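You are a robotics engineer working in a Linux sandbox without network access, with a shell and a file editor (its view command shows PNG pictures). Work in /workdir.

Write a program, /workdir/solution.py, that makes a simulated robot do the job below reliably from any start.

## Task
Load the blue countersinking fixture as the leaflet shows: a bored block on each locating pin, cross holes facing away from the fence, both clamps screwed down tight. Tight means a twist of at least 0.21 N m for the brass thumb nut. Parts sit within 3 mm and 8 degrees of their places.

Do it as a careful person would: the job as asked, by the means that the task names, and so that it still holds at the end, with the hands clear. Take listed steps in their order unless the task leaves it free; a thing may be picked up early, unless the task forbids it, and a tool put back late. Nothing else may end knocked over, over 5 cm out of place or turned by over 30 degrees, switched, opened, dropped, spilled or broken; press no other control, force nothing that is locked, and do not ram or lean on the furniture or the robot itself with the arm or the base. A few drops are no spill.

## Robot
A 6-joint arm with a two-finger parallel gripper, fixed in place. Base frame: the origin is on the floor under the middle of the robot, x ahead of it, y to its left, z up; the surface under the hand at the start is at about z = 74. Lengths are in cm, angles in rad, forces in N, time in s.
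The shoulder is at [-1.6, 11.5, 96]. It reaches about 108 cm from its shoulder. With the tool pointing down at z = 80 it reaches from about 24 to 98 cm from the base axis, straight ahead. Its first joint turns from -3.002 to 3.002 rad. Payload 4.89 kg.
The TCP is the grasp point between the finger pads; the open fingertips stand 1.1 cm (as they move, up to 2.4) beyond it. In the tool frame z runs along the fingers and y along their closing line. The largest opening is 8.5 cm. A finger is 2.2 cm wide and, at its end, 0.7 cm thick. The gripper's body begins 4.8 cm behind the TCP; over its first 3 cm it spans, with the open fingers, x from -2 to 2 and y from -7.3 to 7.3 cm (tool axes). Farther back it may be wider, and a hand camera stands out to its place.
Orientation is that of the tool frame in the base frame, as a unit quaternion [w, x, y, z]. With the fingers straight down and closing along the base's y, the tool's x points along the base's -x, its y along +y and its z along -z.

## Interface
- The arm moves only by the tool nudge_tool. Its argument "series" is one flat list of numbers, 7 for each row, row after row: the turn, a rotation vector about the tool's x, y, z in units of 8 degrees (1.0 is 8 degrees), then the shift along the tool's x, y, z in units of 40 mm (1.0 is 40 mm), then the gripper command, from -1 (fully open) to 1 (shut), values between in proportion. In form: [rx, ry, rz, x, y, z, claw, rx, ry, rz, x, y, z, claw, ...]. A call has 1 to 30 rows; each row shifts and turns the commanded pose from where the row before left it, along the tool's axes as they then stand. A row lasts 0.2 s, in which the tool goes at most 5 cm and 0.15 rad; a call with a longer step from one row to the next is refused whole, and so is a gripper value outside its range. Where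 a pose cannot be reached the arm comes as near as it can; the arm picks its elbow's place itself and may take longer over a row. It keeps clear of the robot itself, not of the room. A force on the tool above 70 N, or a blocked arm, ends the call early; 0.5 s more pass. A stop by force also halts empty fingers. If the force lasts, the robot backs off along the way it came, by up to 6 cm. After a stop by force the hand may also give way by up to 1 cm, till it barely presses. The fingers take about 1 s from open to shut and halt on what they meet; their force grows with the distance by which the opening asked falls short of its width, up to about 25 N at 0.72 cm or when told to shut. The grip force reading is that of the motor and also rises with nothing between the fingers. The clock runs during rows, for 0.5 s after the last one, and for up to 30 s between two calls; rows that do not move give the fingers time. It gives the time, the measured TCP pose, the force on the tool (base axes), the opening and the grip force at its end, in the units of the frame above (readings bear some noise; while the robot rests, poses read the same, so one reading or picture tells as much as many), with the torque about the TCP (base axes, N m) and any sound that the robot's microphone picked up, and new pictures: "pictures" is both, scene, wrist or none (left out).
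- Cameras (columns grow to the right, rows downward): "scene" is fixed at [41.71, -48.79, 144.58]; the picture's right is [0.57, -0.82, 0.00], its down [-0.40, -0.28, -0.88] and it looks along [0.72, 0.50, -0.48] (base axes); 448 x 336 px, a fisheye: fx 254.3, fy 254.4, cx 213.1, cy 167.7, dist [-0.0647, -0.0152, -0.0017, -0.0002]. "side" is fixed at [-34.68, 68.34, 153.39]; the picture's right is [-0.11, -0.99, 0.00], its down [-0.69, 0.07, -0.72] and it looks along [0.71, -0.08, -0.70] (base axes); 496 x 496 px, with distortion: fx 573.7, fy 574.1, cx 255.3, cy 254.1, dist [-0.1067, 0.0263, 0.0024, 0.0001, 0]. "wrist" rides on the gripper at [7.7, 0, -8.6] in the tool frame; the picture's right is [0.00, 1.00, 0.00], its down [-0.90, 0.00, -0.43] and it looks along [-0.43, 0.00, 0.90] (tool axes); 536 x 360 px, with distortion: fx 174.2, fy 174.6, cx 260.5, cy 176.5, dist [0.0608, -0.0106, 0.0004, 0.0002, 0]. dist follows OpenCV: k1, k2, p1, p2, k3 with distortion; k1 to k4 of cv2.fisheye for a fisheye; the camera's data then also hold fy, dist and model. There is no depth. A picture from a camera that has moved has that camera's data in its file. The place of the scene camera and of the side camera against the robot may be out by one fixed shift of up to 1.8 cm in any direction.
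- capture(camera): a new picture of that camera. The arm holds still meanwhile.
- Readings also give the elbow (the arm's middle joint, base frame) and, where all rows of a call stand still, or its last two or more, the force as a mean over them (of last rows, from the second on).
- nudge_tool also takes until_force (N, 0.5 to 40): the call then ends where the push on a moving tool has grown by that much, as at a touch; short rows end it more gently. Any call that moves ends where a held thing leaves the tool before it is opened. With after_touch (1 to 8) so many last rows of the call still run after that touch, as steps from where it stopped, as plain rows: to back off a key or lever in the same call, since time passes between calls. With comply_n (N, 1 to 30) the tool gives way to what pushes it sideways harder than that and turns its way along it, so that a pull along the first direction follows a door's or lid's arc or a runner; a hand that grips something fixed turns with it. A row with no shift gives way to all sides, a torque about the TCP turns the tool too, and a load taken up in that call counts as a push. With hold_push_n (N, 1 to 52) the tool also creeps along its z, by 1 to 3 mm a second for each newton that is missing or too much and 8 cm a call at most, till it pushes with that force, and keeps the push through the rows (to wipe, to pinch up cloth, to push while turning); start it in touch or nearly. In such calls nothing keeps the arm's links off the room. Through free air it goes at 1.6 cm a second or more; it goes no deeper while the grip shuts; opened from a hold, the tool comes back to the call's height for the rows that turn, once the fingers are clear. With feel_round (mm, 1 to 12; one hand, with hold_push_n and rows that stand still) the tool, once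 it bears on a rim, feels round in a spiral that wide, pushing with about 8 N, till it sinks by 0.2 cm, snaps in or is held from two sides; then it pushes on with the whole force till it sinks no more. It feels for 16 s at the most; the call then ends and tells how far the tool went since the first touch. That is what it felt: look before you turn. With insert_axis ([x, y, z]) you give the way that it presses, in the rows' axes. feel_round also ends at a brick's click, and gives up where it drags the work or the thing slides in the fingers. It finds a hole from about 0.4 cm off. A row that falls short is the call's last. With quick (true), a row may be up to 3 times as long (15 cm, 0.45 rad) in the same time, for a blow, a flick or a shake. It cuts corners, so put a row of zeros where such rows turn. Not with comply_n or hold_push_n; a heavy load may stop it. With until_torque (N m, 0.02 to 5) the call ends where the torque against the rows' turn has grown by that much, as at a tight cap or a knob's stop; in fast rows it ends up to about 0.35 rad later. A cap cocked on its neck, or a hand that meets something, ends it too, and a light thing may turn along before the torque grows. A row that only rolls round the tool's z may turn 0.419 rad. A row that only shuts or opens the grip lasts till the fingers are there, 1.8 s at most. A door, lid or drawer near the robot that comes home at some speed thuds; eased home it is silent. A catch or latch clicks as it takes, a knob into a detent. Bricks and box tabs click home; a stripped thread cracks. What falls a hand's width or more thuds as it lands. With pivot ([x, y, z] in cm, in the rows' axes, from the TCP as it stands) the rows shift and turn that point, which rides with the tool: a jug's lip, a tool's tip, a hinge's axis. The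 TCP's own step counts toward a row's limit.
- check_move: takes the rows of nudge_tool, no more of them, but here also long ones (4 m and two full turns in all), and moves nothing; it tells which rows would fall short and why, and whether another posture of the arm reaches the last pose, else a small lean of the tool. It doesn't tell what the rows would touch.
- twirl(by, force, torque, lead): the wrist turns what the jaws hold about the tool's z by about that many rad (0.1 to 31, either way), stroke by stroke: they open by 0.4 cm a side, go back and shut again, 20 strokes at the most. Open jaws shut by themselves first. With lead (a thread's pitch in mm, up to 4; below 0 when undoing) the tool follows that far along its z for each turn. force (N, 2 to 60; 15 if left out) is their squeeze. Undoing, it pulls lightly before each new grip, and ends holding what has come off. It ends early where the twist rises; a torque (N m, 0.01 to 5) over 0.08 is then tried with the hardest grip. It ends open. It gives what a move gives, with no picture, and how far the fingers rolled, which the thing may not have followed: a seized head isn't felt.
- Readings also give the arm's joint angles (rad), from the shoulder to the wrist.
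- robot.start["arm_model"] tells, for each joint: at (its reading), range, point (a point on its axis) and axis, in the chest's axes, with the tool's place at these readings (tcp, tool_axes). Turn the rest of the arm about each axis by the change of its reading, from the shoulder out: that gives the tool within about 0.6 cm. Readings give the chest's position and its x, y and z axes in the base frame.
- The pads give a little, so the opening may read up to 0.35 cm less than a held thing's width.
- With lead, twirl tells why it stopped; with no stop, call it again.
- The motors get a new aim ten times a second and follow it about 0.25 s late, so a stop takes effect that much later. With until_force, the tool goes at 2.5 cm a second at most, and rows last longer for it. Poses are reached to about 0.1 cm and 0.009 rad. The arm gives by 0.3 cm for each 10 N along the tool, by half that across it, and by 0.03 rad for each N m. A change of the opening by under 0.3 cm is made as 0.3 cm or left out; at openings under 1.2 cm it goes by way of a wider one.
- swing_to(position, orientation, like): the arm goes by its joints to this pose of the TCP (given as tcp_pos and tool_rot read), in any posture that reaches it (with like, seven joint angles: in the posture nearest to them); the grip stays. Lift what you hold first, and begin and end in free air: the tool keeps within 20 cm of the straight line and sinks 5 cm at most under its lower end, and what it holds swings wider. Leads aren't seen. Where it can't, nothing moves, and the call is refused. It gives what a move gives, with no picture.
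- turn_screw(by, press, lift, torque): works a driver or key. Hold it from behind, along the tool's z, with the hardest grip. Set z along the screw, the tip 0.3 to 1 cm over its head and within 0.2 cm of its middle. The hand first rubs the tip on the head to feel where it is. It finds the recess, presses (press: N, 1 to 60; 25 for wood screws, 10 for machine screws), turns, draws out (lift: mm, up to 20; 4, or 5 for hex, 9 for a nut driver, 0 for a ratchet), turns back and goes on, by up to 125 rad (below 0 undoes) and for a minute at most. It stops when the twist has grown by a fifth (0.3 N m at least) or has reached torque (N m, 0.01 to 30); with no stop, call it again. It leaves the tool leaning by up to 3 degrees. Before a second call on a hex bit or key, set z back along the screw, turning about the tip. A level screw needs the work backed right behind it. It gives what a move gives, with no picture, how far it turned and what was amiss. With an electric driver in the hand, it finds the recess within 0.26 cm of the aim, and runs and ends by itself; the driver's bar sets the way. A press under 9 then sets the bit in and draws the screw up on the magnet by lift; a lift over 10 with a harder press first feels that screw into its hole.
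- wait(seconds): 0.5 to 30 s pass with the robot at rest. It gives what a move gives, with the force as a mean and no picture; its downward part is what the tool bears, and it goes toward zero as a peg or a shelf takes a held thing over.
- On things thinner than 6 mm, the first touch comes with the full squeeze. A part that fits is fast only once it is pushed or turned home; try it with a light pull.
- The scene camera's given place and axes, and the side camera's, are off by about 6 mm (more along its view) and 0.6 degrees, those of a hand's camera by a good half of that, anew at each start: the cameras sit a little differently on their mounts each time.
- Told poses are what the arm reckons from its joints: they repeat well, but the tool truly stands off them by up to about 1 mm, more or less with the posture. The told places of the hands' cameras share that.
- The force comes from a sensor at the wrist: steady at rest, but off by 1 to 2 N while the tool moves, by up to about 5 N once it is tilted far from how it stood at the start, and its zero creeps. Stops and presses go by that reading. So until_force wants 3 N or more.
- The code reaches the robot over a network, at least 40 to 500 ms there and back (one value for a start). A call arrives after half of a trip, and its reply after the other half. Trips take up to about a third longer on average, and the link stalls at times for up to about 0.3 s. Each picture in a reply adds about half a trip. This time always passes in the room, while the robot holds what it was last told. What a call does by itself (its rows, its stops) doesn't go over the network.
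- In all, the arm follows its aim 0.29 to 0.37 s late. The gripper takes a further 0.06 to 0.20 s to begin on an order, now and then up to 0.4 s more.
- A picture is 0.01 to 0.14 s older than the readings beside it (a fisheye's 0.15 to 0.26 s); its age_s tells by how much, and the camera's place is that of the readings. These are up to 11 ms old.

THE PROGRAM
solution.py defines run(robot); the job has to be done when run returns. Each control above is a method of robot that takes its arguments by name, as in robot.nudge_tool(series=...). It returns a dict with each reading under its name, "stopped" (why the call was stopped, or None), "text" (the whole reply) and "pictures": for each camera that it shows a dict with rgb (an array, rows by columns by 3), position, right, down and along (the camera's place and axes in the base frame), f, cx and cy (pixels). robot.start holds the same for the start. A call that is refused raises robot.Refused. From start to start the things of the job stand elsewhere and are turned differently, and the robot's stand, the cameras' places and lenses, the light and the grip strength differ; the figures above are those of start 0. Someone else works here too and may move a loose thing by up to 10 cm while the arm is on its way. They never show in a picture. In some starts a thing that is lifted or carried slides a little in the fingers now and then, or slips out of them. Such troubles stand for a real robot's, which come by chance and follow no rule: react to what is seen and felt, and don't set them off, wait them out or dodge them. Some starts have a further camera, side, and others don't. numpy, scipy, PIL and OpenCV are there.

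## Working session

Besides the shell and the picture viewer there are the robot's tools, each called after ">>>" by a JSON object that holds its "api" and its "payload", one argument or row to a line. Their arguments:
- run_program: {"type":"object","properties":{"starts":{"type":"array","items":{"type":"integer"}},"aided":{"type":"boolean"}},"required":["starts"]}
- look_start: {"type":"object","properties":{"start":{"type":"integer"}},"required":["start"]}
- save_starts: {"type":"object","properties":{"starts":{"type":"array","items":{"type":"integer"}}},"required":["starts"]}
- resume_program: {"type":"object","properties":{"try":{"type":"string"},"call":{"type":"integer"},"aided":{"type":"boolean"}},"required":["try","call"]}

Start 0 reads:
t: 0.0
tcp_pos: [38.82, 37.81, 105.81]
tool_rot: [0.0, 0.0, 1.0, 0.0]
force: [0.0, 0.0, 0.0]
torque: [0.0, 0.0, 0.0]
width: 8.53
finger_force: 0.0
joint angles: [0.585, 0.0, 0.0, 1.789, 1.789, 1.571, 0.585]
elbow: [5.58, 0.61, 138.51]
chest position: [0.02, -0.01, 96.0]
chest axes: [[1.0, 0.0, 0.0], [0.0, 1.0, 0.0], [0.0, 0.0, 1.0]]
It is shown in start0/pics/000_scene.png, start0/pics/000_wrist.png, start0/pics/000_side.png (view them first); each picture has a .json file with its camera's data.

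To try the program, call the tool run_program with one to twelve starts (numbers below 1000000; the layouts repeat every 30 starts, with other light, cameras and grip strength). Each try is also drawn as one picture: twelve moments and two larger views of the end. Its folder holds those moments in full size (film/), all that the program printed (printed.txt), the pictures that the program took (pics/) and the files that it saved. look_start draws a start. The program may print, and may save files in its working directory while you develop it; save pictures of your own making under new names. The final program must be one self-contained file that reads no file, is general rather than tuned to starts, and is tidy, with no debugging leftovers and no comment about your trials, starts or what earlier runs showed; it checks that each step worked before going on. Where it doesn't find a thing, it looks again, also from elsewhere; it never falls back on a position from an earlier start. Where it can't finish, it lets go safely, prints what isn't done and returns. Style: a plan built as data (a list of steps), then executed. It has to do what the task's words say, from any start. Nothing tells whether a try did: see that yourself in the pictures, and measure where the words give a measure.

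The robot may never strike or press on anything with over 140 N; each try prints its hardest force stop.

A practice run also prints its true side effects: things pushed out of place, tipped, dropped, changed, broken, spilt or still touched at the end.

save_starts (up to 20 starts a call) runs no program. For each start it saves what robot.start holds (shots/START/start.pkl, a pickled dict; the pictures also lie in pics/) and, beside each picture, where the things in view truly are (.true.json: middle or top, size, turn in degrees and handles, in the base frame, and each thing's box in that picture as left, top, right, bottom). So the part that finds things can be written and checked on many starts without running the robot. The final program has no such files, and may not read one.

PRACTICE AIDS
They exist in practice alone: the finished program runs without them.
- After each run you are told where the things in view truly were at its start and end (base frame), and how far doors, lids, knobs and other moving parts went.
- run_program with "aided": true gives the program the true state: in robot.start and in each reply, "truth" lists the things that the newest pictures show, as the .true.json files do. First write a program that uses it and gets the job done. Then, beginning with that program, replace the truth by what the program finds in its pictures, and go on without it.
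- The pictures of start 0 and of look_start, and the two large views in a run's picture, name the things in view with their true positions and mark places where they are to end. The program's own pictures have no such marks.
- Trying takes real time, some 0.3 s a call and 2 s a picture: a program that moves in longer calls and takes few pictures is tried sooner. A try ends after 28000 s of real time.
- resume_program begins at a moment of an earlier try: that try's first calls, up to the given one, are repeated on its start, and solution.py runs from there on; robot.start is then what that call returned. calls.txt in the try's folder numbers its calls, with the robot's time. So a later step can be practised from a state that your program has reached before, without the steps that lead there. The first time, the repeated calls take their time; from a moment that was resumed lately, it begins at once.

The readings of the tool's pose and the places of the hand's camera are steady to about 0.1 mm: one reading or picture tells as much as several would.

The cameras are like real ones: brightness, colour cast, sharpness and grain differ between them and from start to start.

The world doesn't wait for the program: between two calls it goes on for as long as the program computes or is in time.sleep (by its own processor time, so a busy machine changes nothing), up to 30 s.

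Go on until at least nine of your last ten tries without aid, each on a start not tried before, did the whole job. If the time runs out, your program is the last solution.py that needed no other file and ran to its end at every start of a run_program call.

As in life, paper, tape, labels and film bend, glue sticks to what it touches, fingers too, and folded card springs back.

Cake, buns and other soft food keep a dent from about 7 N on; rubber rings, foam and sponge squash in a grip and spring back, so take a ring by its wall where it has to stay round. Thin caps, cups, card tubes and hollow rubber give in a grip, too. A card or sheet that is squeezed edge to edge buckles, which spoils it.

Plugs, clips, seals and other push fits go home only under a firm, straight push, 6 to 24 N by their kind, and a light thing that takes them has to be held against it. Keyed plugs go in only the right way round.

```bash
cd /workdir; ls -laR . | head -50; cat start0/pics/*.json; nproc; python3 -c "import cv2, scipy, numpy; print(cv2.__version__, scipy.__version__, numpy.__version__)"
```

```text
.:
total 16
drwxr-xr-x  4 agent agent 4096 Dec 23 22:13 .
drwxr-xr-x 22 root  root  4096 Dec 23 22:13 ..
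drwxr-xr-x  2 agent agent 4096 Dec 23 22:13 pics
drwxr-xr-x  3 agent agent 4096 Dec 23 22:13 start0

./pics:
total 8
drwxr-xr-x 2 agent agent 4096 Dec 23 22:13 .
drwxr-xr-x 4 agent agent 4096 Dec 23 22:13 ..

./start0:
total 12
drwxr-xr-x 3 agent agent 4096 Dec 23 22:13 .
drwxr-xr-x 4 agent agent 4096 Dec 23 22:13 ..
drwxr-xr-x 2 agent agent 4096 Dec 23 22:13 pics

./start0/pics:
total 916
drwxr-xr-x 2 agent agent   4096 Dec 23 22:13 .
drwxr-xr-x 3 agent agent   4096 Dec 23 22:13 ..
-rw-r--r-- 1 agent agent    274 Jan  1  1970 000_scene.json
-rw-r--r-- 1 agent agent 211469 Jan  1  1970 000_scene.png
-rw-r--r-- 1 agent agent    275 Jan  1  1970 000_side.json
-rw-r--r-- 1 agent agent 366833 Jan  1  1970 000_side.png
-rw-r--r-- 1 agent agent    271 Jan  1  1970 000_wrist.json
-rw-r--r-- 1 agent agent 333916 Jan  1  1970 000_wrist.png
{"position": [41.71, -48.79, 144.58], "right": [0.5745, -0.8185, 0.0], "down": [-0.395, -0.2772, -0.8759], "along": [0.7169, 0.5032, -0.4826], "f": 254.3, "cx": 213.1, "cy": 167.7, "fy": 254.4, "dist": [-0.0647, -0.0152, -0.0017, -0.0002], "model": "fisheye", "age_s": 0.19}{"position": [-34.68, 68.34, 153.39], "right": [-0.107, -0.9943, 0.0], "down": [-0.6916, 0.0744, -0.7185], "along": [0.7143, -0.0769, -0.6956], "f": 573.7, "cx": 255.3, "cy": 254.1, "fy": 574.1, "dist": [-0.1067, 0.0263, 0.0024, 0.0001, 0], "model": "radial", "age_s": 0.054}{"position": [31.21, 37.77, 114.54], "right": [-0.0023, 1.0, 0.0003], "down": [0.9024, 0.0019, 0.4307], "along": [0.4307, 0.0013, -0.9024], "f": 174.2, "cx": 260.5, "cy": 176.5, "fy": 174.6, "dist": [0.0608, -0.0106, 0.0004, 0.0002, 0], "model": "radial", "age_s": 0.034}2
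4.12.0 1.16.1 2.3.5
```

View /workdir/start0/pics/000_scene.png

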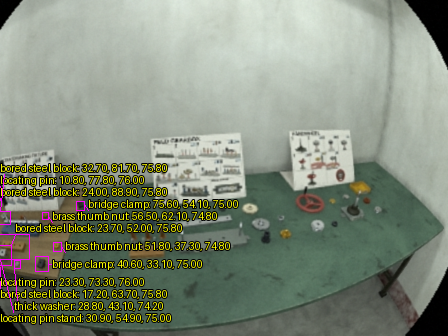

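View /workdir/start0/pics/000_wrist.png

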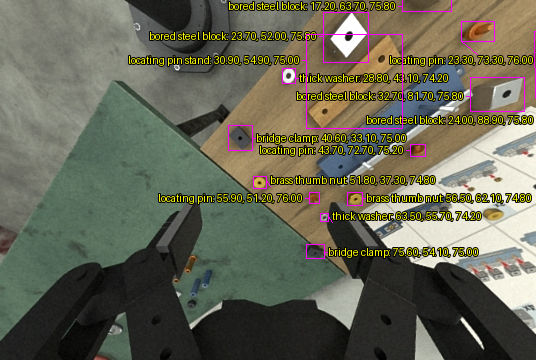

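View /workdir/start0/pics/000_side.png

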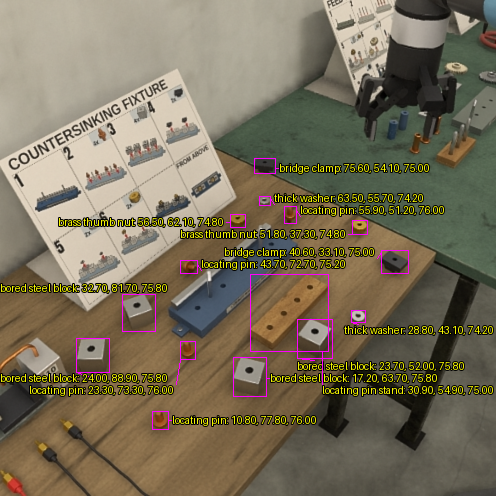

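>>> {"api": "save_starts", "payload": {
  "starts": [0,1,2,3,4,5,6,7,8,9,10,11,12,13,14,15,16,17,18,19]
}}

```text
shots/0: start.pkl, pics/000_scene.true.json, pics/000_wrist.true.json, pics/000_side.true.json
shots/1: start.pkl, pics/000_scene.true.json, pics/000_wrist.true.json, pics/000_side.true.json
shots/2: start.pkl, pics/000_scene.true.json, pics/000_wrist.true.json, pics/000_side.true.json
shots/3: start.pkl, pics/000_scene.true.json, pics/000_wrist.true.json, pics/000_side.true.json
shots/4: start.pkl, pics/000_scene.true.json, pics/000_wrist.true.json, pics/000_side.true.json
shots/5: start.pkl, pics/000_scene.true.json, pics/000_wrist.true.json, pics/000_side.true.json
shots/6: start.pkl, pics/000_scene.true.json, pics/000_wrist.true.json, pics/000_side.true.json
shots/7: start.pkl, pics/000_scene.true.json, pics/000_wrist.true.json, pics/000_side.true.json
shots/8: start.pkl, pics/000_scene.true.json, pics/000_wrist.true.json, pics/000_side.true.json
shots/9: start.pkl, pics/000_scene.true.json, pics/000_wrist.true.json, pics/000_side.true.json
shots/10: start.pkl, pics/000_scene.true.json, pics/000_wrist.true.json, pics/000_side.true.json
shots/11: start.pkl, pics/000_scene.true.json, pics/000_wrist.true.json, pics/000_side.true.json
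shots/12: start.pkl, pics/000_scene.true.json, pics/000_wrist.true.json, pics/000_side.true.json
shots/13: start.pkl, pics/000_scene.true.json, pics/000_wrist.true.json, pics/000_side.true.json
shots/14: start.pkl, pics/000_scene.true.json, pics/000_wrist.true.json, pics/000_side.true.json
shots/15: start.pkl, pics/000_scene.true.json, pics/000_wrist.true.json, pics/000_side.true.json
shots/16: start.pkl, pics/000_scene.true.json, pics/000_wrist.true.json, pics/000_side.true.json
shots/17: start.pkl, pics/000_scene.true.json, pics/000_wrist.true.json, pics/000_side.true.json
shots/18: start.pkl, pics/000_scene.true.json, pics/000_wrist.true.json, pics/000_side.true.json
shots/19: start.pkl, pics/000_scene.true.json, pics/000_wrist.true.json, pics/000_side.true.json
```

>>> {"api": "save_starts", "payload": {
  "starts": [20,21,22,23,24,25,26,27,28,29,30,31,32,33,34,35,36,37,38,39]
}}

```text
shots/20: start.pkl, pics/000_scene.true.json, pics/000_wrist.true.json, pics/000_side.true.json
shots/21: start.pkl, pics/000_scene.true.json, pics/000_wrist.true.json, pics/000_side.true.json
shots/22: start.pkl, pics/000_scene.true.json, pics/000_wrist.true.json, pics/000_side.true.json
shots/23: start.pkl, pics/000_scene.true.json, pics/000_wrist.true.json, pics/000_side.true.json
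shots/24: start.pkl, pics/000_scene.true.json, pics/000_wrist.true.json, pics/000_side.true.json
shots/25: start.pkl, pics/000_scene.true.json, pics/000_wrist.true.json, pics/000_side.true.json
shots/26: start.pkl, pics/000_scene.true.json, pics/000_wrist.true.json, pics/000_side.true.json
shots/27: start.pkl, pics/000_scene.true.json, pics/000_wrist.true.json, pics/000_side.true.json
shots/28: start.pkl, pics/000_scene.true.json, pics/000_wrist.true.json, pics/000_side.true.json
shots/29: start.pkl, pics/000_scene.true.json, pics/000_wrist.true.json, pics/000_side.true.json
shots/30: start.pkl, pics/000_scene.true.json, pics/000_wrist.true.json, pics/000_side.true.json
shots/31: start.pkl, pics/000_scene.true.json, pics/000_wrist.true.json, pics/000_side.true.json
shots/32: start.pkl, pics/000_scene.true.json, pics/000_wrist.true.json, pics/000_side.true.json
shots/33: start.pkl, pics/000_scene.true.json, pics/000_wrist.true.json, pics/000_side.true.json
shots/34: start.pkl, pics/000_scene.true.json, pics/000_wrist.true.json, pics/000_side.true.json
shots/35: start.pkl, pics/000_scene.true.json, pics/000_wrist.true.json, pics/000_side.true.json
shots/36: start.pkl, pics/000_scene.true.json, pics/000_wrist.true.json, pics/000_side.true.json
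shots/37: start.pkl, pics/000_scene.true.json, pics/000_wrist.true.json, pics/000_side.true.json
shots/38: start.pkl, pics/000_scene.true.json, pics/000_wrist.true.json, pics/000_side.true.json
shots/39: start.pkl, pics/000_scene.true.json, pics/000_wrist.true.json, pics/000_side.true.json
```

```bash
cd /workdir; ls shots/0/pics; cat shots/0/pics/000_side.true.json; echo; python3 -c "
import pickle
d=pickle.load(open('shots/0/start.pkl','rb'))
for k,v in d.items():
    if k=='pictures':
        for c,p in v.items(): print(c,{kk:(vv if kk!='rgb' else vv.shape) for kk,vv in p.items()})
    else: print(k,v)
"
```

```text
000_scene.json
000_scene.png
000_scene.true.json
000_side.json
000_side.png
000_side.true.json
000_wrist.json
000_wrist.png
000_wrist.true.json
{"time_s": 0.0, "things": [{"name": "locating pin", "centre": [55.9, 51.2, 76.0], "size": [2.4, 2.4, 4.0], "yaw": -109.0, "tilt": 0, "foot_top_z": [74.0, 78.0], "box": [284, 206, 296, 223]}, {"name": "bored steel block", "centre": [24.0, 88.9, 75.8], "size": [4.2, 4.2, 3.6], "yaw": 87.0, "tilt": 0, "foot_top_z": [74.0, 77.6], "box": [76, 338, 109, 372]}, {"name": "locating pin", "centre": [23.3, 73.3, 76.0], "size": [2.4, 2.4, 4.0], "yaw": -13.0, "tilt": 0, "foot_top_z": [74.0, 78.0], "box": [180, 341, 195, 359]}, {"name": "bored steel block", "centre": [17.2, 63.7, 75.8], "size": [4.2, 4.2, 3.6], "yaw": -22.0, "tilt": 0, "foot_top_z": [74.0, 77.6], "box": [233, 357, 266, 396]}, {"name": "locating pin", "centre": [43.7, 72.7, 75.2], "size": [2.4, 2.4, 4.0], "yaw": -41.0, "tilt": 114, "foot_top_z": [73.1, 77.3], "box": [180, 260, 197, 273]}, {"name": "bored steel block", "centre": [23.7, 52.0, 75.8], "size": [4.2, 4.2, 3.6], "yaw": 51.0, "tilt": 0, "foot_top_z": [74.0, 77.6], "box": [297, 319, 332, 358]}, {"name":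 "locating pin", "centre": [10.8, 77.8, 76.0], "size": [2.4, 2.4, 4.0], "yaw": 125.0, "tilt": 0, "foot_top_z": [74.0, 78.0], "box": [152, 411, 168, 429]}, {"name": "bored steel block", "centre": [32.7, 81.7, 75.8], "size": [4.2, 4.2, 3.6], "yaw": -160.0, "tilt": 0, "foot_top_z": [74.0, 77.6], "box": [122, 294, 155, 331]}, {"name": "bridge clamp", "centre": [75.6, 54.1, 75.0], "size": [4.4, 3.0, 2.0], "yaw": -108.0, "tilt": 0, "foot_top_z": [74.0, 76.0], "box": [254, 158, 275, 173]}, {"name": "thick washer", "centre": [63.5, 55.7, 74.2], "size": [2.5, 2.5, 0.5], "yaw": 41.0, "tilt": 0, "foot_top_z": [74.0, 74.5], "box": [259, 196, 270, 205]}, {"name": "bridge clamp", "centre": [40.6, 33.1, 75.0], "size": [4.4, 3.0, 2.0], "yaw": 41.0, "tilt": 0, "foot_top_z": [74.0, 76.0], "box": [381, 250, 408, 273]}, {"name": "thick washer", "centre": [28.8, 43.1, 74.2], "size": [2.5, 2.5, 0.5], "yaw": -170.0, "tilt": 0, "foot_top_z": [74.0, 74.5], "box": [351, 310, 365, 322]}, {"name": "brass thumb nut", "centre": [56.5, 62.1, 74.8], "size": [3.0, 3.0, 1.7], "yaw": 36.0, "tilt": 0, "foot_top_z": [74.0, 75.7], "box": [230, 214, 245, 227]}, {"name": "brass thumb nut", "centre": [51.8, 37.3, 74.8], "size": [3.0, 3.0, 1.7], "yaw": -20.0, "tilt": 0, "foot_top_z": [74.0, 75.7], "box": [352, 220, 367, 234]}, {"name": "locating pin stand", "centre": [30.9, 54.9, 75.0], "size": [16.8, 4.8, 2.0], "yaw": -45.0, "tilt": 0, "foot_top_z": [74.0, 76.0], "box": [250, 274, 328, 351]}]}
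stopped None
text t: 0.0
tcp_pos: [38.82, 37.81, 105.81]
tool_rot: [0.0, 0.0, 1.0, 0.0]
force: [0.0, 0.0, 0.0]
torque: [0.0, 0.0, 0.0]
width: 8.53
finger_force: 0.0
joint angles: [0.585, 0.0, 0.0, 1.789, 1.789, 1.571, 0.585]
elbow: [5.58, 0.61, 138.51]
chest position: [0.02, -0.01, 96.0]
chest axes: [[1.0, 0.0, 0.0], [0.0, 1.0, 0.0], [0.0, 0.0, 1.0]]
t 0.0
tcp_pos [38.82, 37.81, 105.81]
tool_rot [0.0, 0.0, 1.0, 0.0]
force [0.0, 0.0, 0.0]
torque [0.0, 0.0, 0.0]
width 8.53
finger_force 0.0
joint angles [0.585, 0.0, 0.0, 1.789, 1.789, 1.571, 0.585]
elbow [5.58, 0.61, 138.51]
chest position [0.02, -0.01, 96.0]
chest axes [[1.0, 0.0, 0.0], [0.0, 1.0, 0.0], [0.0, 0.0, 1.0]]
scene {'position': array([ 41.71, -48.79, 144.58]), 'right': array([ 0.5745, -0.8185,  0.    ]), 'down': array([-0.395 , -0.2772, -0.8759]), 'along': array([ 0.7169,  0.5032, -0.4826]), 'f': 254.3, 'cx': 213.1, 'cy': 167.7, 'fy': 254.4, 'dist': array([-0.0647, -0.0152, -0.0017, -0.0002]), 'model': 'fisheye', 'age_s': 0.19, 'rgb': (336, 448, 3)}
wrist {'position': array([ 31.21,  37.77, 114.54]), 'right': array([-2.3e-03,  1.0e+00,  3.0e-04]), 'down': array([0.9024, 0.0019, 0.4307]), 'along': array([ 0.4307,  0.0013, -0.9024]), 'f': 174.2, 'cx': 260.5, 'cy': 176.5, 'fy': 174.6, 'dist': array([ 0.0608, -0.0106,  0.0004,  0.0002,  0.    ]), 'model': 'radial', 'age_s': 0.034, 'rgb': (360, 536, 3)}
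side {'position': array([-34.68,  68.34, 153.39]), 'right': array([-0.107 , -0.9943,  0.    ]), 'down': array([-0.6916,  0.0744, -0.7185]), 'along': array([ 0.7143, -0.0769, -0.6956]), 'f': 573.7, 'cx': 255.3, 'cy': 254.1, 'fy': 574.1, 'dist': array([-1.067e-01,  2.630e-02,  2.400e-03,  1.000e-04,  0.000e+00]), 'model': 'radial', 'age_s': 0.054, 'rgb': (496, 496, 3)}
arm_model {'at': [0.58521, -0.00017, 0.0, 1.78914, 1.78861, 1.57115, 0.58469], 'range': [[-2.96706, 2.96706], [-1.65806, 1.95477], [0.0, 0.0], [0.03491, 2.86234], [-1.15192, 4.76475], [-2.96706, 2.96706], [-3.05433, 3.05433]], 'point': [[6.0, 0.0, 0.0], [-1.62, 11.5, 0.0], [-1.62, 11.5, 0.0], [5.6, 0.58, 42.5], [37.51, 21.72, 34.02], [30.49, 32.31, 34.02], [38.83, 37.83, 24.02]], 'axis': [[0.0, 0.0, 1.0], [-0.5524, 0.8335, 0.0], [0.0, 0.0, 0.0], [-0.5524, 0.8335, 0.0], [0.5524, -0.8335, 0.0], [-0.8335, -0.5524, 0.0003], [-0.0001, -0.0004, -1.0]], 'slides': [False, False, False, False, False, False, False], 'tcp': [38.82, 37.82, 9.81], 'tool_axes': [[-1.0, -0.0006, 0.0001], [-0.0006, 1.0, -0.0004], [-0.0001, -0.0004, -1.0]]}
```

```bash
cd /workdir; mkdir -p tmp; python3 -c "
import pickle,cv2,numpy as np
d=pickle.load(open('shots/0/start.pkl','rb'))
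for c in ['side','wrist']:
    im=d['pictures'][c]['rgb'][:,:,::-1]
    cv2.imwrite(f'tmp/s0_{c}.png',cv2.resize(im,None,fx=2.5,fy=2.5,interpolation=cv2.INTER_CUBIC))
"
```

```text
(no output)
```

View /workdir/tmp/s0_side.png

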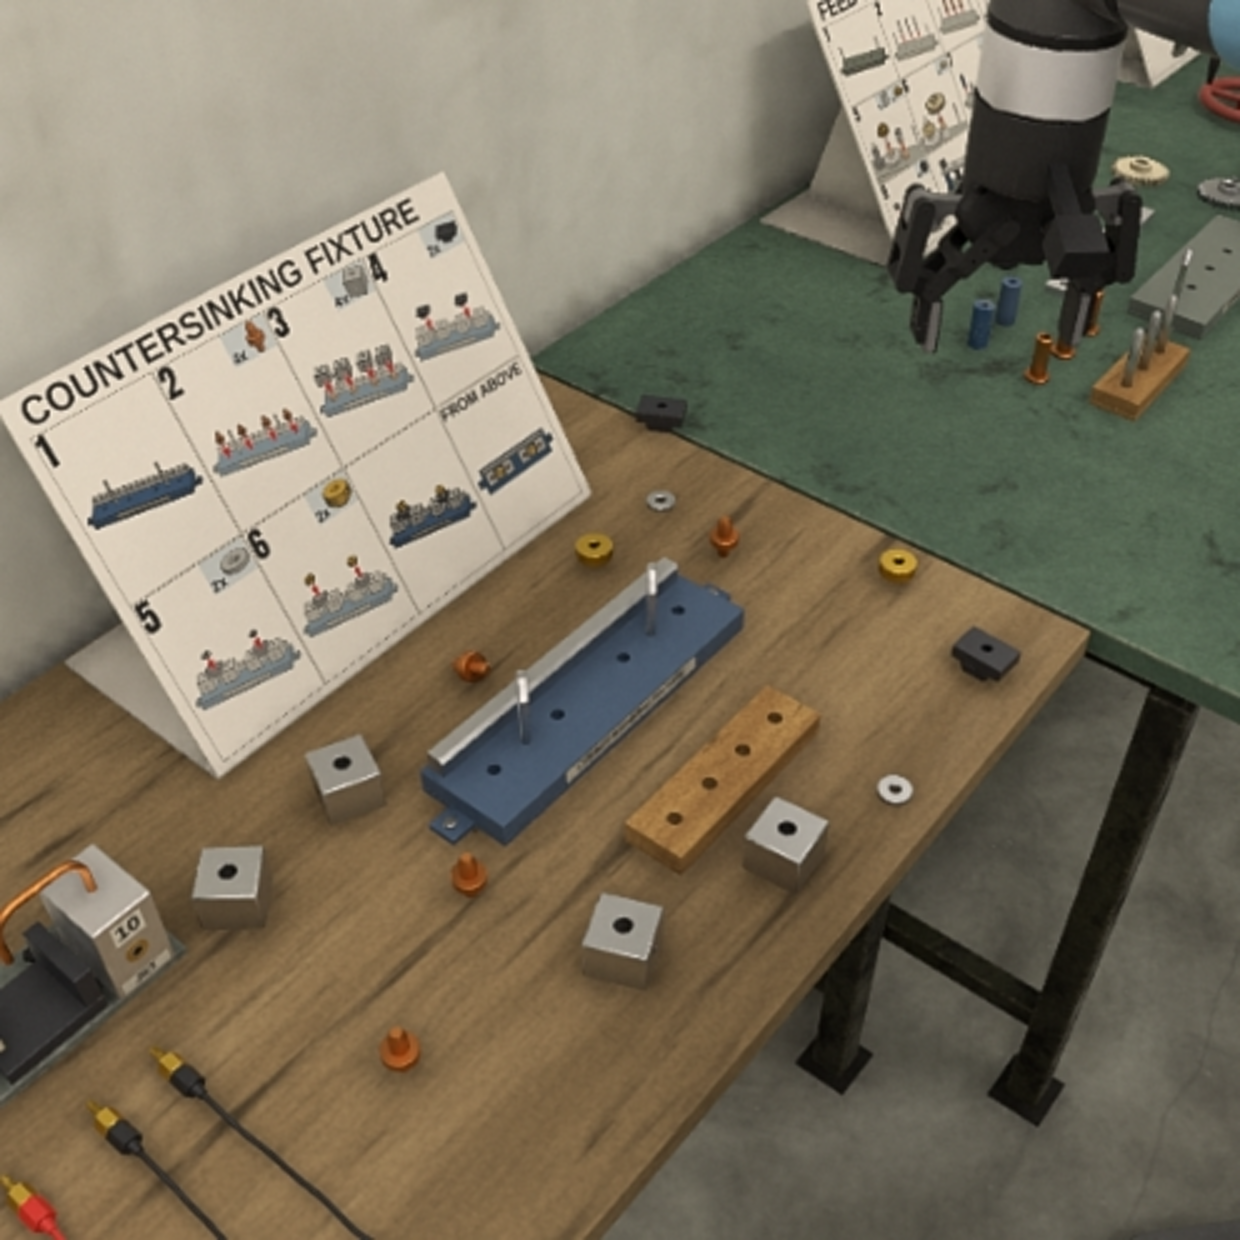

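View /workdir/tmp/s0_wrist.png

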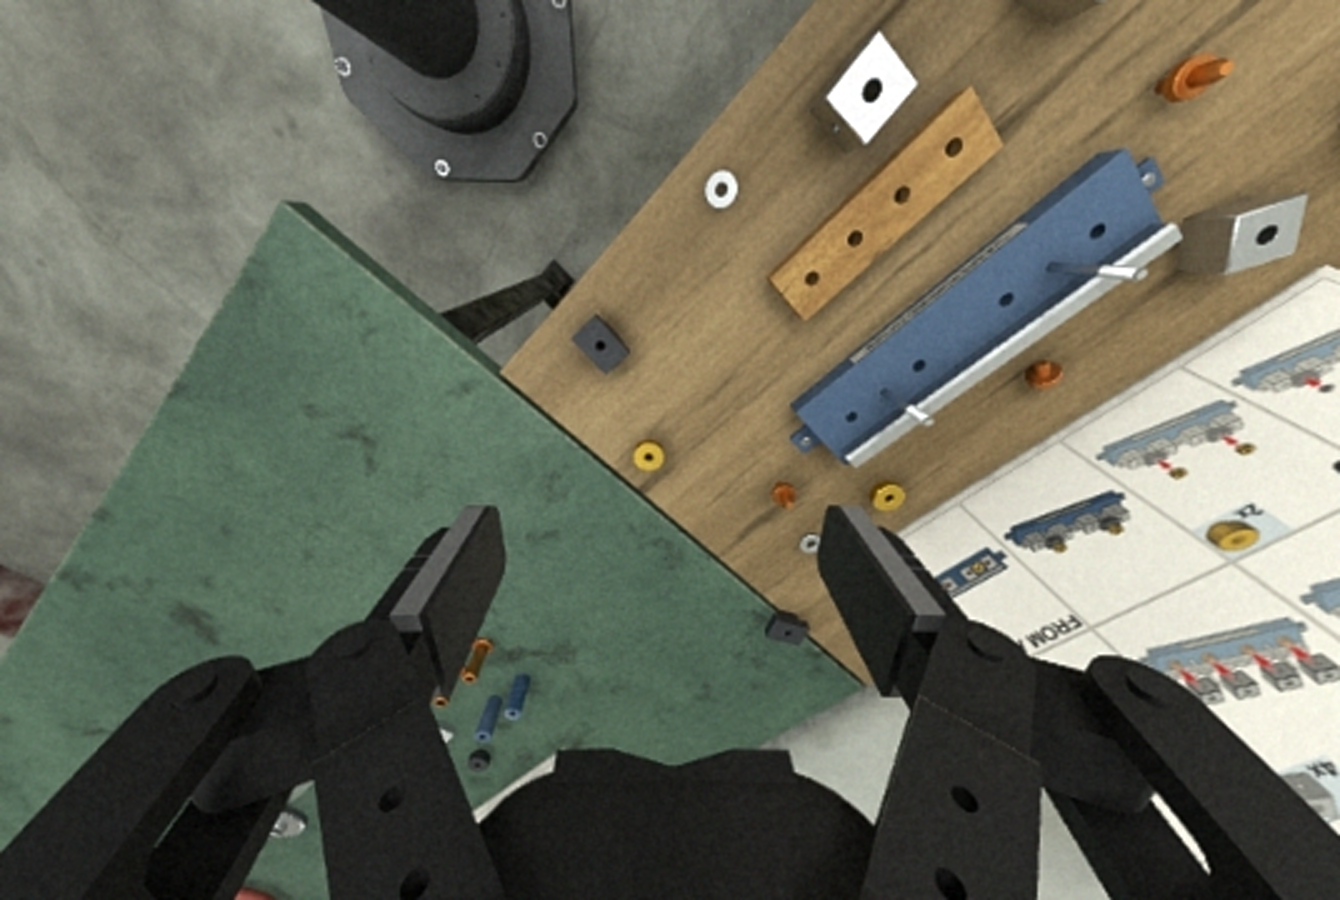

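```bash
cd /workdir; cat > tmp/survey.py <<'E'
import json,pickle,glob,numpy as np
for s in range(40):
    d=pickle.load(open(f'shots/{s}/start.pkl','rb'))
    T={}
    for f in glob.glob(f'shots/{s}/pics/*.true.json'):
        for t in json.load(open(f))['things']:
            T[(t['name'],tuple(t['centre']))]=t
    print('==',s,d['tcp_pos'],d['tool_rot'],list(d['pictures']),'w f',d['pictures']['wrist']['f'],d['pictures']['wrist']['rgb'].shape, 'chest',d['chest position'], len(T))
    if s<30:
      by={}
      for (n,c),t in sorted(T.items()):
        by.setdefault(n,[]).append(f"({c[0]:.0f},{c[1]:.0f},{c[2]:.1f} y{t['yaw']:.0f} t{t['tilt']})")
      for n,v in by.items(): print('   ',n,[t['size'] for k,t in T.items() if k[0]==n][0],' '.join(v))
E
python3 tmp/survey.py
```

```text
== 0 [38.82, 37.81, 105.81] [0.0, 0.0, 1.0, 0.0] ['scene', 'wrist', 'side'] w f 174.2 (360, 536, 3) chest [0.02, -0.01, 96.0] 15
    bored steel block [4.2, 4.2, 3.6] (17,64,75.8 y-22 t0) (24,52,75.8 y51 t0) (24,89,75.8 y87 t0) (33,82,75.8 y-160 t0)
    brass thumb nut [3.0, 3.0, 1.7] (52,37,74.8 y-20 t0) (56,62,74.8 y36 t0)
    bridge clamp [4.4, 3.0, 2.0] (41,33,75.0 y41 t0) (76,54,75.0 y-108 t0)
    locating pin [2.4, 2.4, 4.0] (11,78,76.0 y125 t0) (23,73,76.0 y-13 t0) (44,73,75.2 y-41 t114) (56,51,76.0 y-109 t0)
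    locating pin stand [16.8, 4.8, 2.0] (31,55,75.0 y-45 t0)
    thick washer [2.5, 2.5, 0.5] (29,43,74.2 y-170 t0) (64,56,74.2 y41 t0)
== 1 [17.17, 53.25, 110.54] [0.0, 0.0, 1.0, 0.0] ['scene', 'wrist', 'side'] w f 174.2 (360, 536, 3) chest [0.01, -0.01, 95.99] 15
    bored steel block [4.2, 4.2, 3.6] (6,78,75.8 y42 t0) (22,89,75.8 y104 t0) (30,84,75.8 y139 t0) (35,79,75.8 y-92 t0)
    brass thumb nut [3.0, 3.0, 1.7] (35,54,74.8 y-129 t0) (48,63,74.8 y-13 t0)
    bridge clamp [4.4, 3.0, 2.0] (40,46,75.0 y-47 t0) (43,54,75.0 y21 t0)
    locating pin [2.4, 2.4, 4.0] (4,67,76.0 y40 t0) (11,82,76.0 y-43 t0) (34,59,76.0 y118 t0) (44,68,76.0 y85 t0)
    locating pin stand [16.8, 4.8, 2.0] (24,62,75.0 y-45 t0)
    thick washer [2.5, 2.5, 0.5] (25,48,74.2 y68 t0) (52,59,74.2 y-79 t0)
== 2 [20.02, 38.47, 112.54] [0.0, 0.0, 1.0, 0.0] ['scene', 'wrist', 'side'] w f 174.2 (360, 536, 3) chest [0.01, -0.0, 96.02] 14
    bored steel block [4.2, 4.2, 3.6] (2,91,75.8 y-95 t0) (12,67,75.8 y-11 t0) (23,98,75.8 y-27 t0) (23,58,75.8 y-132 t0)
    brass thumb nut [3.0, 3.0, 1.7] (16,62,74.8 y-111 t0) (46,70,74.8 y-96 t0)
    bridge clamp [4.4, 3.0, 2.0] (2,80,75.0 y14 t0) (32,69,75.0 y-69 t0)
    locating pin [2.4, 2.4, 4.0] (11,84,76.0 y-66 t0) (32,95,76.0 y115 t0) (41,58,76.0 y111 t0) (43,77,76.0 y-116 t0)
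    thick washer [2.5, 2.5, 0.5] (35,52,74.2 y-43 t0) (38,66,74.2 y-170 t0)
== 3 [14.46, 61.67, 103.55] [0.0, 0.0, 1.0, 0.0] ['scene', 'wrist', 'side'] w f 174.2 (360, 536, 3) chest [-0.0, -0.01, 96.0] 15
    bored steel block [4.2, 4.2, 3.6] (13,75,75.8 y35 t0) (13,91,75.8 y21 t0) (19,83,75.8 y44 t0) (29,98,75.8 y66 t0)
    brass thumb nut [3.0, 3.0, 1.7] (54,60,74.8 y151 t0) (56,69,74.8 y64 t0)
    bridge clamp [4.4, 3.0, 2.0] (24,74,75.0 y-158 t0) (36,52,75.0 y-124 t0)
    locating pin [2.4, 2.4, 4.0] (9,82,76.0 y28 t0) (32,59,76.0 y92 t0) (35,91,75.2 y-143 t114) (54,53,76.0 y98 t0)
    locating pin stand [16.8, 4.8, 2.0] (34,66,75.0 y-45 t0)
    thick washer [2.5, 2.5, 0.5] (49,50,74.2 y38 t0) (50,79,74.2 y129 t0)
== 4 [29.87, 31.96, 105.64] [0.0, 0.0, 1.0, 0.0] ['scene', 'wrist', 'side'] w f 174.2 (360, 536, 3) chest [-0.0, 0.0, 96.0] 14
    bored steel block [4.2, 4.2, 3.6] (57,31,75.8 y56 t0) (58,56,75.8 y5 t0) (71,48,75.8 y26 t0) (84,44,75.8 y-65 t0)
    brass thumb nut [3.0, 3.0, 1.7] (65,2,74.8 y-66 t0) (87,0,74.8 y-92 t0)
    bridge clamp [4.4, 3.0, 2.0] (68,11,75.0 y168 t0) (86,22,75.0 y-125 t0)
    locating pin [2.4, 2.4, 4.0] (61,43,76.0 y86 t0) (67,42,76.0 y13 t0) (81,52,76.0 y-81 t0) (86,34,76.0 y53 t0)
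    thick washer [2.5, 2.5, 0.5] (84,16,74.2 y84 t0) (88,32,74.2 y147 t0)
== 5 [53.46, 17.08, 106.07] [0.001, 0.0, 1.0, 0.0] ['scene', 'wrist', 'side'] w f 174.2 (360, 536, 3) chest [0.01, 0.01, 95.99] 15
    bored steel block [4.2, 4.2, 3.6] (59,31,75.8 y12 t0) (60,58,75.8 y140 t0) (72,55,75.8 y169 t0) (83,57,75.8 y-167 t0)
    brass thumb nut [3.0, 3.0, 1.7] (86,7,74.8 y-68 t0) (98,11,74.8 y-95 t0)
    bridge clamp [4.4, 3.0, 2.0] (65,5,75.0 y-86 t0) (67,12,75.0 y-9 t0)
    locating pin [2.4, 2.4, 4.0] (58,40,76.0 y-95 t0) (62,48,76.0 y-35 t0) (69,49,76.0 y39 t0) (85,13,76.0 y-94 t0)
    locating pin stand [16.8, 4.8, 2.0] (66,32,75.0 y-90 t0)
    thick washer [2.5, 2.5, 0.5] (72,32,74.2 y139 t0) (84,21,74.2 y-31 t0)
== 6 [22.59, 41.44, 103.26] [0.0, 0.0, 1.0, 0.0] ['scene', 'wrist', 'side'] w f 174.2 (360, 536, 3) chest [0.01, 0.0, 95.99] 15
    bored steel block [4.2, 4.2, 3.6] (11,69,75.8 y-154 t0) (12,59,75.8 y-130 t0) (16,51,75.8 y-110 t0) (25,46,75.8 y-149 t0)
    brass thumb nut [3.0, 3.0, 1.7] (57,60,74.8 y-128 t0) (61,68,74.8 y5 t0)
    bridge clamp [4.4, 3.0, 2.0] (33,48,75.0 y-52 t0) (50,77,75.0 y78 t0)
    locating pin [2.4, 2.4, 4.0] (13,81,76.0 y-26 t0) (37,77,76.0 y162 t0) (39,49,76.0 y-112 t0) (48,47,76.0 y-42 t0)
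    locating pin stand [16.8, 4.8, 2.0] (33,56,75.0 y0 t0)
    thick washer [2.5, 2.5, 0.5] (50,56,74.2 y-95 t0) (51,69,74.2 y45 t0)
== 7 [-2.15, 55.69, 107.23] [0.0, 0.0, 1.0, 0.0] ['scene', 'wrist', 'side'] w f 174.2 (360, 536, 3) chest [-0.02, 0.01, 96.0] 15
    bored steel block [4.2, 4.2, 3.6] (-5,85,75.8 y131 t0) (7,78,75.8 y125 t0) (12,65,75.8 y138 t0) (32,58,75.8 y121 t0)
    brass thumb nut [3.0, 3.0, 1.7] (17,59,74.8 y-35 t0) (33,79,74.8 y-158 t0)
    bridge clamp [4.4, 3.0, 2.0] (14,82,75.0 y-105 t0) (27,54,75.0 y-8 t0)
    locating pin [2.4, 2.4, 4.0] (-0,78,76.0 y-110 t0) (6,63,76.0 y-133 t0) (33,47,76.0 y92 t0) (42,49,76.0 y155 t0)
    locating pin stand [16.8, 4.8, 2.0] (20,66,75.0 y-45 t0)
    thick washer [2.5, 2.5, 0.5] (30,41,74.2 y145 t0) (53,63,74.2 y-138 t0)
== 8 [-2.7, 53.11, 106.86] [0.0, 0.0, 1.0, 0.0] ['scene', 'wrist', 'side'] w f 174.2 (360, 536, 3) chest [-0.0, 0.01, 96.0] 14
    bored steel block [4.2, 4.2, 3.6] (15,69,75.8 y116 t0) (20,88,75.8 y-117 t0) (25,76,75.8 y-38 t0) (44,76,75.8 y-156 t0)
    brass thumb nut [3.0, 3.0, 1.7] (34,62,74.8 y-74 t0) (52,63,74.8 y-133 t0)
    bridge clamp [4.4, 3.0, 2.0] (20,56,75.0 y-151 t0) (53,43,75.0 y170 t0)
    locating pin [2.4, 2.4, 4.0] (12,87,76.0 y-29 t0) (31,43,76.0 y-44 t0) (39,74,75.2 y149 t115) (44,45,76.0 y-105 t0)
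    thick washer [2.5, 2.5, 0.5] (40,41,74.2 y85 t0) (57,52,74.2 y179 t0)
== 9 [59.7, 24.34, 107.82] [-0.001, 0.001, 1.0, 0.0] ['scene', 'wrist', 'side'] w f 174.2 (360, 536, 3) chest [0.01, 0.01, 95.99] 16
    bored steel block [4.2, 4.2, 3.6] (13,76,75.8 y-145 t0) (14,85,75.8 y114 t0) (27,89,75.8 y-57 t0) (34,47,75.8 y-12 t0)
    brass thumb nut [3.0, 3.0, 1.7] (39,62,74.8 y33 t0) (56,53,74.8 y124 t0)
    bridge clamp [4.4, 3.0, 2.0] (16,66,75.0 y3 t0) (42,77,75.0 y-35 t0)
    locating pin [2.4, 2.4, 4.0] (21,79,76.0 y-53 t0) (49,75,76.0 y-138 t0) (55,66,76.0 y3 t0) (59,70,76.0 y-11 t0)
    steel axle [1.0, 1.0, 7.6] (71,20,78.4 y-45 t0) (74,17,78.4 y-45 t0)
    thick washer [2.5, 2.5, 0.5] (28,74,74.2 y-120 t0) (51,69,74.2 y-163 t0)
== 10 [7.6, 60.34, 103.91] [0.0, 0.0, 1.0, 0.001] ['scene', 'wrist', 'side'] w f 174.2 (360, 536, 3) chest [0.01, -0.0, 96.0] 15
    bored steel block [4.2, 4.2, 3.6] (17,77,75.8 y33 t0) (20,84,75.8 y156 t0) (25,90,75.8 y-80 t0) (40,50,75.8 y131 t0)
    brass thumb nut [3.0, 3.0, 1.7] (46,55,74.8 y51 t0) (62,63,74.8 y-151 t0)
    bridge clamp [4.4, 3.0, 2.0] (9,72,75.0 y48 t0) (47,48,75.0 y-170 t0)
    locating pin [2.4, 2.4, 4.0] (0,81,76.0 y-15 t0) (32,92,76.0 y152 t0) (40,79,76.0 y-163 t0) (49,76,76.0 y-129 t0)
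    locating pin stand [16.8, 4.8, 2.0] (27,66,75.0 y-45 t0)
    thick washer [2.5, 2.5, 0.5] (30,53,74.2 y-98 t0) (55,60,74.2 y-176 t0)
== 11 [45.93, -25.74, 102.58] [0.0, 0.0, 1.0, 0.0] ['scene', 'wrist', 'side'] w f 174.2 (360, 536, 3) chest [-0.0, -0.01, 96.01] 13
    bored steel block [4.2, 4.2, 3.6] (59,31,75.8 y169 t0) (62,42,75.8 y78 t0) (63,22,75.8 y133 t0) (74,33,75.8 y-51 t0)
    brass thumb nut [3.0, 3.0, 1.7] (84,-7,74.8 y99 t0) (88,20,74.8 y-33 t0)
    bridge clamp [4.4, 3.0, 2.0] (76,-10,75.0 y97 t0) (82,-0,75.0 y-137 t0)
    locating pin [2.4, 2.4, 4.0] (50,28,76.0 y-164 t0) (61,5,76.0 y-157 t0) (75,14,76.0 y-163 t0) (97,0,76.0 y-84 t0)
    thick washer [2.5, 2.5, 0.5] (70,-2,74.2 y24 t0)
== 12 [51.8, 30.89, 107.1] [0.0, 0.0, 1.0, 0.0] ['scene', 'wrist', 'side'] w f 174.2 (360, 536, 3) chest [-0.0, 0.0, 96.0] 16
    bored steel block [4.2, 4.2, 3.6] (0,72,75.8 y-68 t0) (2,83,75.8 y-25 t0) (9,74,75.8 y73 t0) (21,87,75.8 y-10 t0)
    brass thumb nut [3.0, 3.0, 1.7] (29,58,74.8 y111 t0) (40,49,74.8 y154 t0)
    bridge clamp [4.4, 3.0, 2.0] (27,79,75.0 y-170 t0) (33,47,75.0 y-19 t0)
    flanged bush [2.5, 2.5, 4.7] (66,23,76.3 y-45 t0)
    locating pin [2.4, 2.4, 4.0] (15,97,76.0 y57 t0) (25,39,76.0 y-44 t0) (33,38,76.0 y32 t0) (37,67,76.0 y-160 t0)
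    steel axle [1.0, 1.0, 7.6] (61,16,78.4 y-45 t0)
    thick washer [2.5, 2.5, 0.5] (26,45,74.2 y54 t0) (46,60,74.2 y-2 t0)
== 13 [23.75, 42.93, 107.32] [0.002, 0.0, 1.0, 0.0] ['scene', 'wrist', 'side'] w f 174.2 (360, 536, 3) chest [-0.02, -0.0, 95.98] 15
    bored steel block [4.2, 4.2, 3.6] (13,85,75.8 y-105 t0) (20,77,75.8 y68 t0) (29,47,75.8 y-43 t0) (36,78,75.8 y42 t0)
    brass thumb nut [3.0, 3.0, 1.7] (40,55,74.8 y-35 t0) (46,72,74.8 y-137 t0)
    bridge clamp [4.4, 3.0, 2.0] (40,43,75.0 y172 t0) (49,46,75.0 y113 t0)
    locating pin [2.4, 2.4, 4.0] (7,89,76.0 y144 t0) (34,84,76.0 y166 t0) (41,50,76.0 y-38 t0) (50,67,76.0 y178 t0)
    locating pin stand [16.8, 4.8, 2.0] (27,58,75.0 y-45 t0)
    thick washer [2.5, 2.5, 0.5] (40,35,74.2 y114 t0) (55,55,74.2 y-56 t0)
== 14 [49.76, 21.95, 105.36] [0.0, 0.0, 1.0, 0.0] ['scene', 'wrist', 'side'] w f 174.2 (360, 536, 3) chest [-0.0, -0.01, 96.01] 16
    bored steel block [4.2, 4.2, 3.6] (4,70,75.8 y111 t0) (9,74,75.8 y69 t0) (11,94,75.8 y-13 t0) (31,83,75.8 y-77 t0)
    brass thumb nut [3.0, 3.0, 1.7] (38,81,74.8 y-131 t0) (47,54,74.8 y-70 t0)
    bridge clamp [4.4, 3.0, 2.0] (41,72,75.0 y-155 t0) (50,65,75.0 y163 t0)
    locating pin [2.4, 2.4, 4.0] (25,68,76.0 y-95 t0) (32,47,76.0 y-65 t0) (35,58,76.0 y82 t0) (38,50,76.0 y154 t0)
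    steel axle [1.0, 1.0, 7.6] (68,16,78.4 y-45 t0) (70,13,78.4 y-45 t0)
    thick washer [2.5, 2.5, 0.5] (19,55,74.2 y107 t0) (35,37,74.2 y9 t0)
== 15 [37.48, 30.89, 105.26] [0.0, 0.0, 1.0, 0.0] ['scene', 'wrist', 'side'] w f 174.2 (360, 536, 3) chest [-0.0, 0.02, 96.0] 15
    bored steel block [4.2, 4.2, 3.6] (22,80,75.8 y75 t0) (42,87,75.8 y135 t0) (48,79,75.8 y-39 t0) (48,50,75.8 y-67 t0)
    brass thumb nut [3.0, 3.0, 1.7] (35,53,74.8 y-142 t0) (48,61,74.8 y-131 t0)
    bridge clamp [4.4, 3.0, 2.0] (59,57,75.0 y126 t0) (61,66,75.0 y-39 t0)
    locating pin [2.4, 2.4, 4.0] (27,65,76.0 y105 t0) (29,87,76.0 y113 t0) (53,75,76.0 y24 t0) (69,56,76.0 y173 t0)
    locating pin stand [16.8, 4.8, 2.0] (38,62,75.0 y-45 t0)
    thick washer [2.5, 2.5, 0.5] (50,41,74.2 y103 t0) (60,40,74.2 y27 t0)
== 16 [23.18, 44.67, 104.33] [0.001, 0.0, 1.0, 0.0] ['scene', 'wrist', 'side'] w f 174.2 (360, 536, 3) chest [-0.01, 0.0, 95.99] 15
    bored steel block [4.2, 4.2, 3.6] (18,55,75.8 y-37 t0) (20,74,75.8 y174 t0) (26,90,75.8 y53 t0) (40,78,75.8 y29 t0)
    brass thumb nut [3.0, 3.0, 1.7] (48,73,74.8 y-61 t0) (53,52,74.9 y105 t3)
    bridge clamp [4.4, 3.0, 2.0] (49,64,75.0 y-71 t0) (71,56,75.0 y135 t0)
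    locating pin [2.4, 2.4, 4.0] (32,63,76.0 y62 t0) (37,45,76.0 y-119 t0) (44,48,76.0 y-57 t0) (54,60,76.0 y-149 t0)
    locating pin stand [16.8, 4.8, 2.0] (31,55,75.0 y-45 t0)
    thick washer [2.5, 2.5, 0.5] (32,38,74.2 y75 t0) (60,50,74.2 y-13 t0)
== 17 [40.07, 42.24, 107.82] [0.0, 0.0, 1.0, 0.0] ['scene', 'wrist', 'side'] w f 174.2 (360, 536, 3) chest [-0.01, 0.02, 96.0] 15
    bored steel block [4.2, 4.2, 3.6] (1,78,75.8 y-8 t0) (14,72,75.8 y12 t0) (19,86,75.8 y-27 t0) (40,78,75.8 y82 t0)
    brass thumb nut [3.0, 3.0, 1.7] (39,38,74.8 y54 t0) (50,56,74.8 y-148 t0)
    bridge clamp [4.4, 3.0, 2.0] (28,48,75.0 y-41 t0) (43,50,75.0 y60 t0)
    locating pin [2.4, 2.4, 4.0] (17,78,76.0 y-176 t0) (20,56,76.0 y103 t0) (33,83,76.0 y51 t0) (38,45,76.0 y53 t0)
    locating pin stand [16.8, 4.8, 2.0] (27,58,75.0 y-45 t0)
    thick washer [2.5, 2.5, 0.5] (36,58,74.2 y-125 t0) (48,71,74.2 y60 t0)
== 18 [55.56, 7.27, 107.8] [0.001, 0.0, 1.0, -0.002] ['scene', 'wrist', 'side'] w f 174.2 (360, 536, 3) chest [-0.01, -0.01, 96.02] 16
    bored steel block [4.2, 4.2, 3.6] (21,70,75.8 y-38 t0) (25,92,75.8 y116 t0) (26,78,75.8 y137 t0) (34,50,75.8 y138 t0)
    brass thumb nut [3.0, 3.0, 1.7] (65,60,74.8 y-39 t0) (68,51,74.8 y-49 t0)
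    bridge clamp [4.4, 3.0, 2.0] (49,71,75.0 y-134 t0) (52,53,75.0 y-129 t0)
    locating pin [2.4, 2.4, 4.0] (44,80,76.0 y-142 t0) (45,57,76.0 y70 t0) (45,49,76.0 y-168 t0) (63,54,76.0 y157 t0)
    steel axle [1.0, 1.0, 7.6] (78,12,78.4 y-45 t0) (81,10,78.4 y-45 t0)
    thick washer [2.5, 2.5, 0.5] (42,38,74.2 y-15 t0) (51,39,74.2 y89 t0)
== 19 [-8.75, 53.05, 110.19] [0.001, 0.0, 1.0, 0.0] ['scene', 'wrist', 'side'] w f 174.2 (360, 536, 3) chest [-0.01, 0.0, 96.01] 14
    bored steel block [4.2, 4.2, 3.6] (8,72,75.8 y-43 t0) (22,80,75.8 y-104 t0) (32,75,75.8 y-162 t0) (36,40,75.8 y52 t0)
    brass thumb nut [3.0, 3.0, 1.7] (41,33,74.8 y-162 t0) (54,38,74.8 y-49 t0)
    bridge clamp [4.4, 3.0, 2.0] (56,51,75.0 y-26 t0) (69,56,75.0 y-178 t0)
    locating pin [2.4, 2.4, 4.0] (14,54,76.0 y-5 t0) (22,69,75.2 y-52 t114) (45,45,76.0 y-75 t0) (48,61,76.0 y-171 t0)
    thick washer [2.5, 2.5, 0.5] (25,45,74.2 y-19 t0) (48,34,74.2 y-51 t0)
== 20 [57.77, 2.33, 104.31] [0.0, 0.0, 1.0, 0.0] ['scene', 'wrist', 'side'] w f 174.2 (360, 536, 3) chest [0.02, 0.02, 96.01] 16
    bored steel block [4.2, 4.2, 3.6] (53,63,75.8 y-60 t0) (61,16,75.8 y-21 t0) (65,48,75.8 y-125 t0) (83,52,75.8 y-153 t0)
    brass thumb nut [3.0, 3.0, 1.7] (51,4,74.8 y35 t0) (82,28,74.8 y24 t0)
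    bridge clamp [4.4, 3.0, 2.0] (85,21,75.0 y-101 t0) (86,8,75.0 y10 t0)
    locating pin [2.4, 2.4, 4.0] (51,26,76.0 y111 t0) (61,7,76.0 y38 t0) (65,29,76.0 y-128 t0) (85,35,76.0 y86 t0)
    locating pin stand [16.8, 4.8, 2.0] (61,32,75.0 y-90 t0)
    steel axle [1.0, 1.0, 7.6] (59,-32,78.4 y-90 t0)
    thick washer [2.5, 2.5, 0.5] (53,17,74.2 y125 t0) (76,17,74.2 y-132 t0)
== 21 [52.89, 31.43, 111.78] [0.0, 0.0, 1.0, 0.0] ['scene', 'wrist', 'side'] w f 174.2 (360, 536, 3) chest [0.01, 0.0, 96.01] 15
    bored steel block [4.2, 4.2, 3.6] (22,80,75.8 y116 t0) (25,65,75.8 y-48 t0) (30,59,75.8 y-122 t0) (37,93,75.8 y136 t0)
    brass thumb nut [3.0, 3.0, 1.7] (46,60,74.8 y149 t0) (56,48,74.8 y114 t0)
    bridge clamp [4.4, 3.0, 2.0] (40,48,75.0 y71 t0) (56,56,75.0 y-49 t0)
    locating pin [2.4, 2.4, 4.0] (24,72,76.0 y123 t0) (29,92,76.0 y-116 t0) (32,74,76.0 y100 t0) (60,70,76.0 y-176 t0)
    steel axle [1.0, 1.0, 7.6] (78,20,78.4 y-45 t0)
    thick washer [2.5, 2.5, 0.5] (66,61,74.2 y-14 t0) (69,68,74.2 y70 t0)
== 22 [50.41, 24.14, 103.08] [0.0, 0.0, 1.0, 0.0] ['scene', 'wrist', 'side'] w f 174.2 (360, 536, 3) chest [0.02, -0.01, 95.98] 16
    bored steel block [4.2, 4.2, 3.6] (4,80,75.8 y-11 t0) (9,72,75.8 y81 t0) (18,93,75.8 y-4 t0) (22,62,75.8 y131 t0)
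    brass thumb nut [3.0, 3.0, 1.7] (28,53,74.8 y99 t0) (42,47,74.8 y-161 t0)
    bridge clamp [4.4, 3.0, 2.0] (35,45,75.0 y46 t0) (48,59,75.0 y-45 t0)
    locating pin [2.4, 2.4, 4.0] (37,52,76.0 y131 t0) (42,85,76.0 y-130 t0) (46,73,76.0 y-179 t0) (52,71,76.0 y-164 t0)
    steel axle [1.0, 1.0, 7.6] (71,20,78.4 y-45 t0) (74,17,78.4 y-45 t0)
    thick washer [2.5, 2.5, 0.5] (45,55,74.2 y158 t0) (50,77,74.2 y-120 t0)
== 23 [33.04, -36.72, 108.31] [0.0, 0.0, 1.0, 0.0] ['scene', 'wrist', 'side'] w f 174.2 (360, 536, 3) chest [-0.0, -0.02, 95.99] 16Traceback (most recent call last):
  File "/workdir/tmp/survey.py", line 12, in <module>
    by.setdefault(n,[]).append(f"({c[0]:.0f},{c[1]:.0f},{c[2]:.1f} y{t['yaw']:.0f} t{t['tilt']})")
                                                                     ~^^^^^^^
KeyError: 'yaw'
```

```bash
cd /workdir; sed -i "s/t\['yaw'\]:.0f/t.get('yaw',0):.0f/; s/t\['tilt'\]}/t.get('tilt')}/" tmp/survey.py; python3 tmp/survey.py | sed -n '/== 23/,$p'; cat > tmp/mont.py <<'E'
import pickle,cv2,numpy as np,sys
cam=sys.argv[1]; ss=range(int(sys.argv[2]),int(sys.argv[3])); nc=int(sys.argv[4])
ims=[]
for s in ss:
    d=pickle.load(open(f'shots/{s}/start.pkl','rb'))
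    im=d['pictures'][cam]['rgb'][:,:,::-1].copy() if cam in d['pictures'] else np.zeros((496,496,3),np.uint8)
    cv2.putText(im,str(s),(5,20),0,0.7,(0,0,255),2)
    ims.append(im)
while len(ims)%nc: ims.append(ims[0]*0)
cv2.imwrite('tmp/m.png',np.vstack([np.hstack(ims[i:i+nc]) for i in range(0,len(ims),nc)]))
E
python3 tmp/mont.py side 1 13 4
```

```text
== 23 [33.04, -36.72, 108.31] [0.0, 0.0, 1.0, 0.0] ['scene', 'wrist', 'side'] w f 174.2 (360, 536, 3) chest [-0.0, -0.02, 95.99] 16Traceback (most recent call last):
  File "/workdir/tmp/survey.py", line 13, in <module>
    for n,v in by.items(): print('   ',n,[t['size'] for k,t in T.items() if k[0]==n][0],' '.join(v))
                                          ~^^^^^^^^
KeyError: 'size'
```

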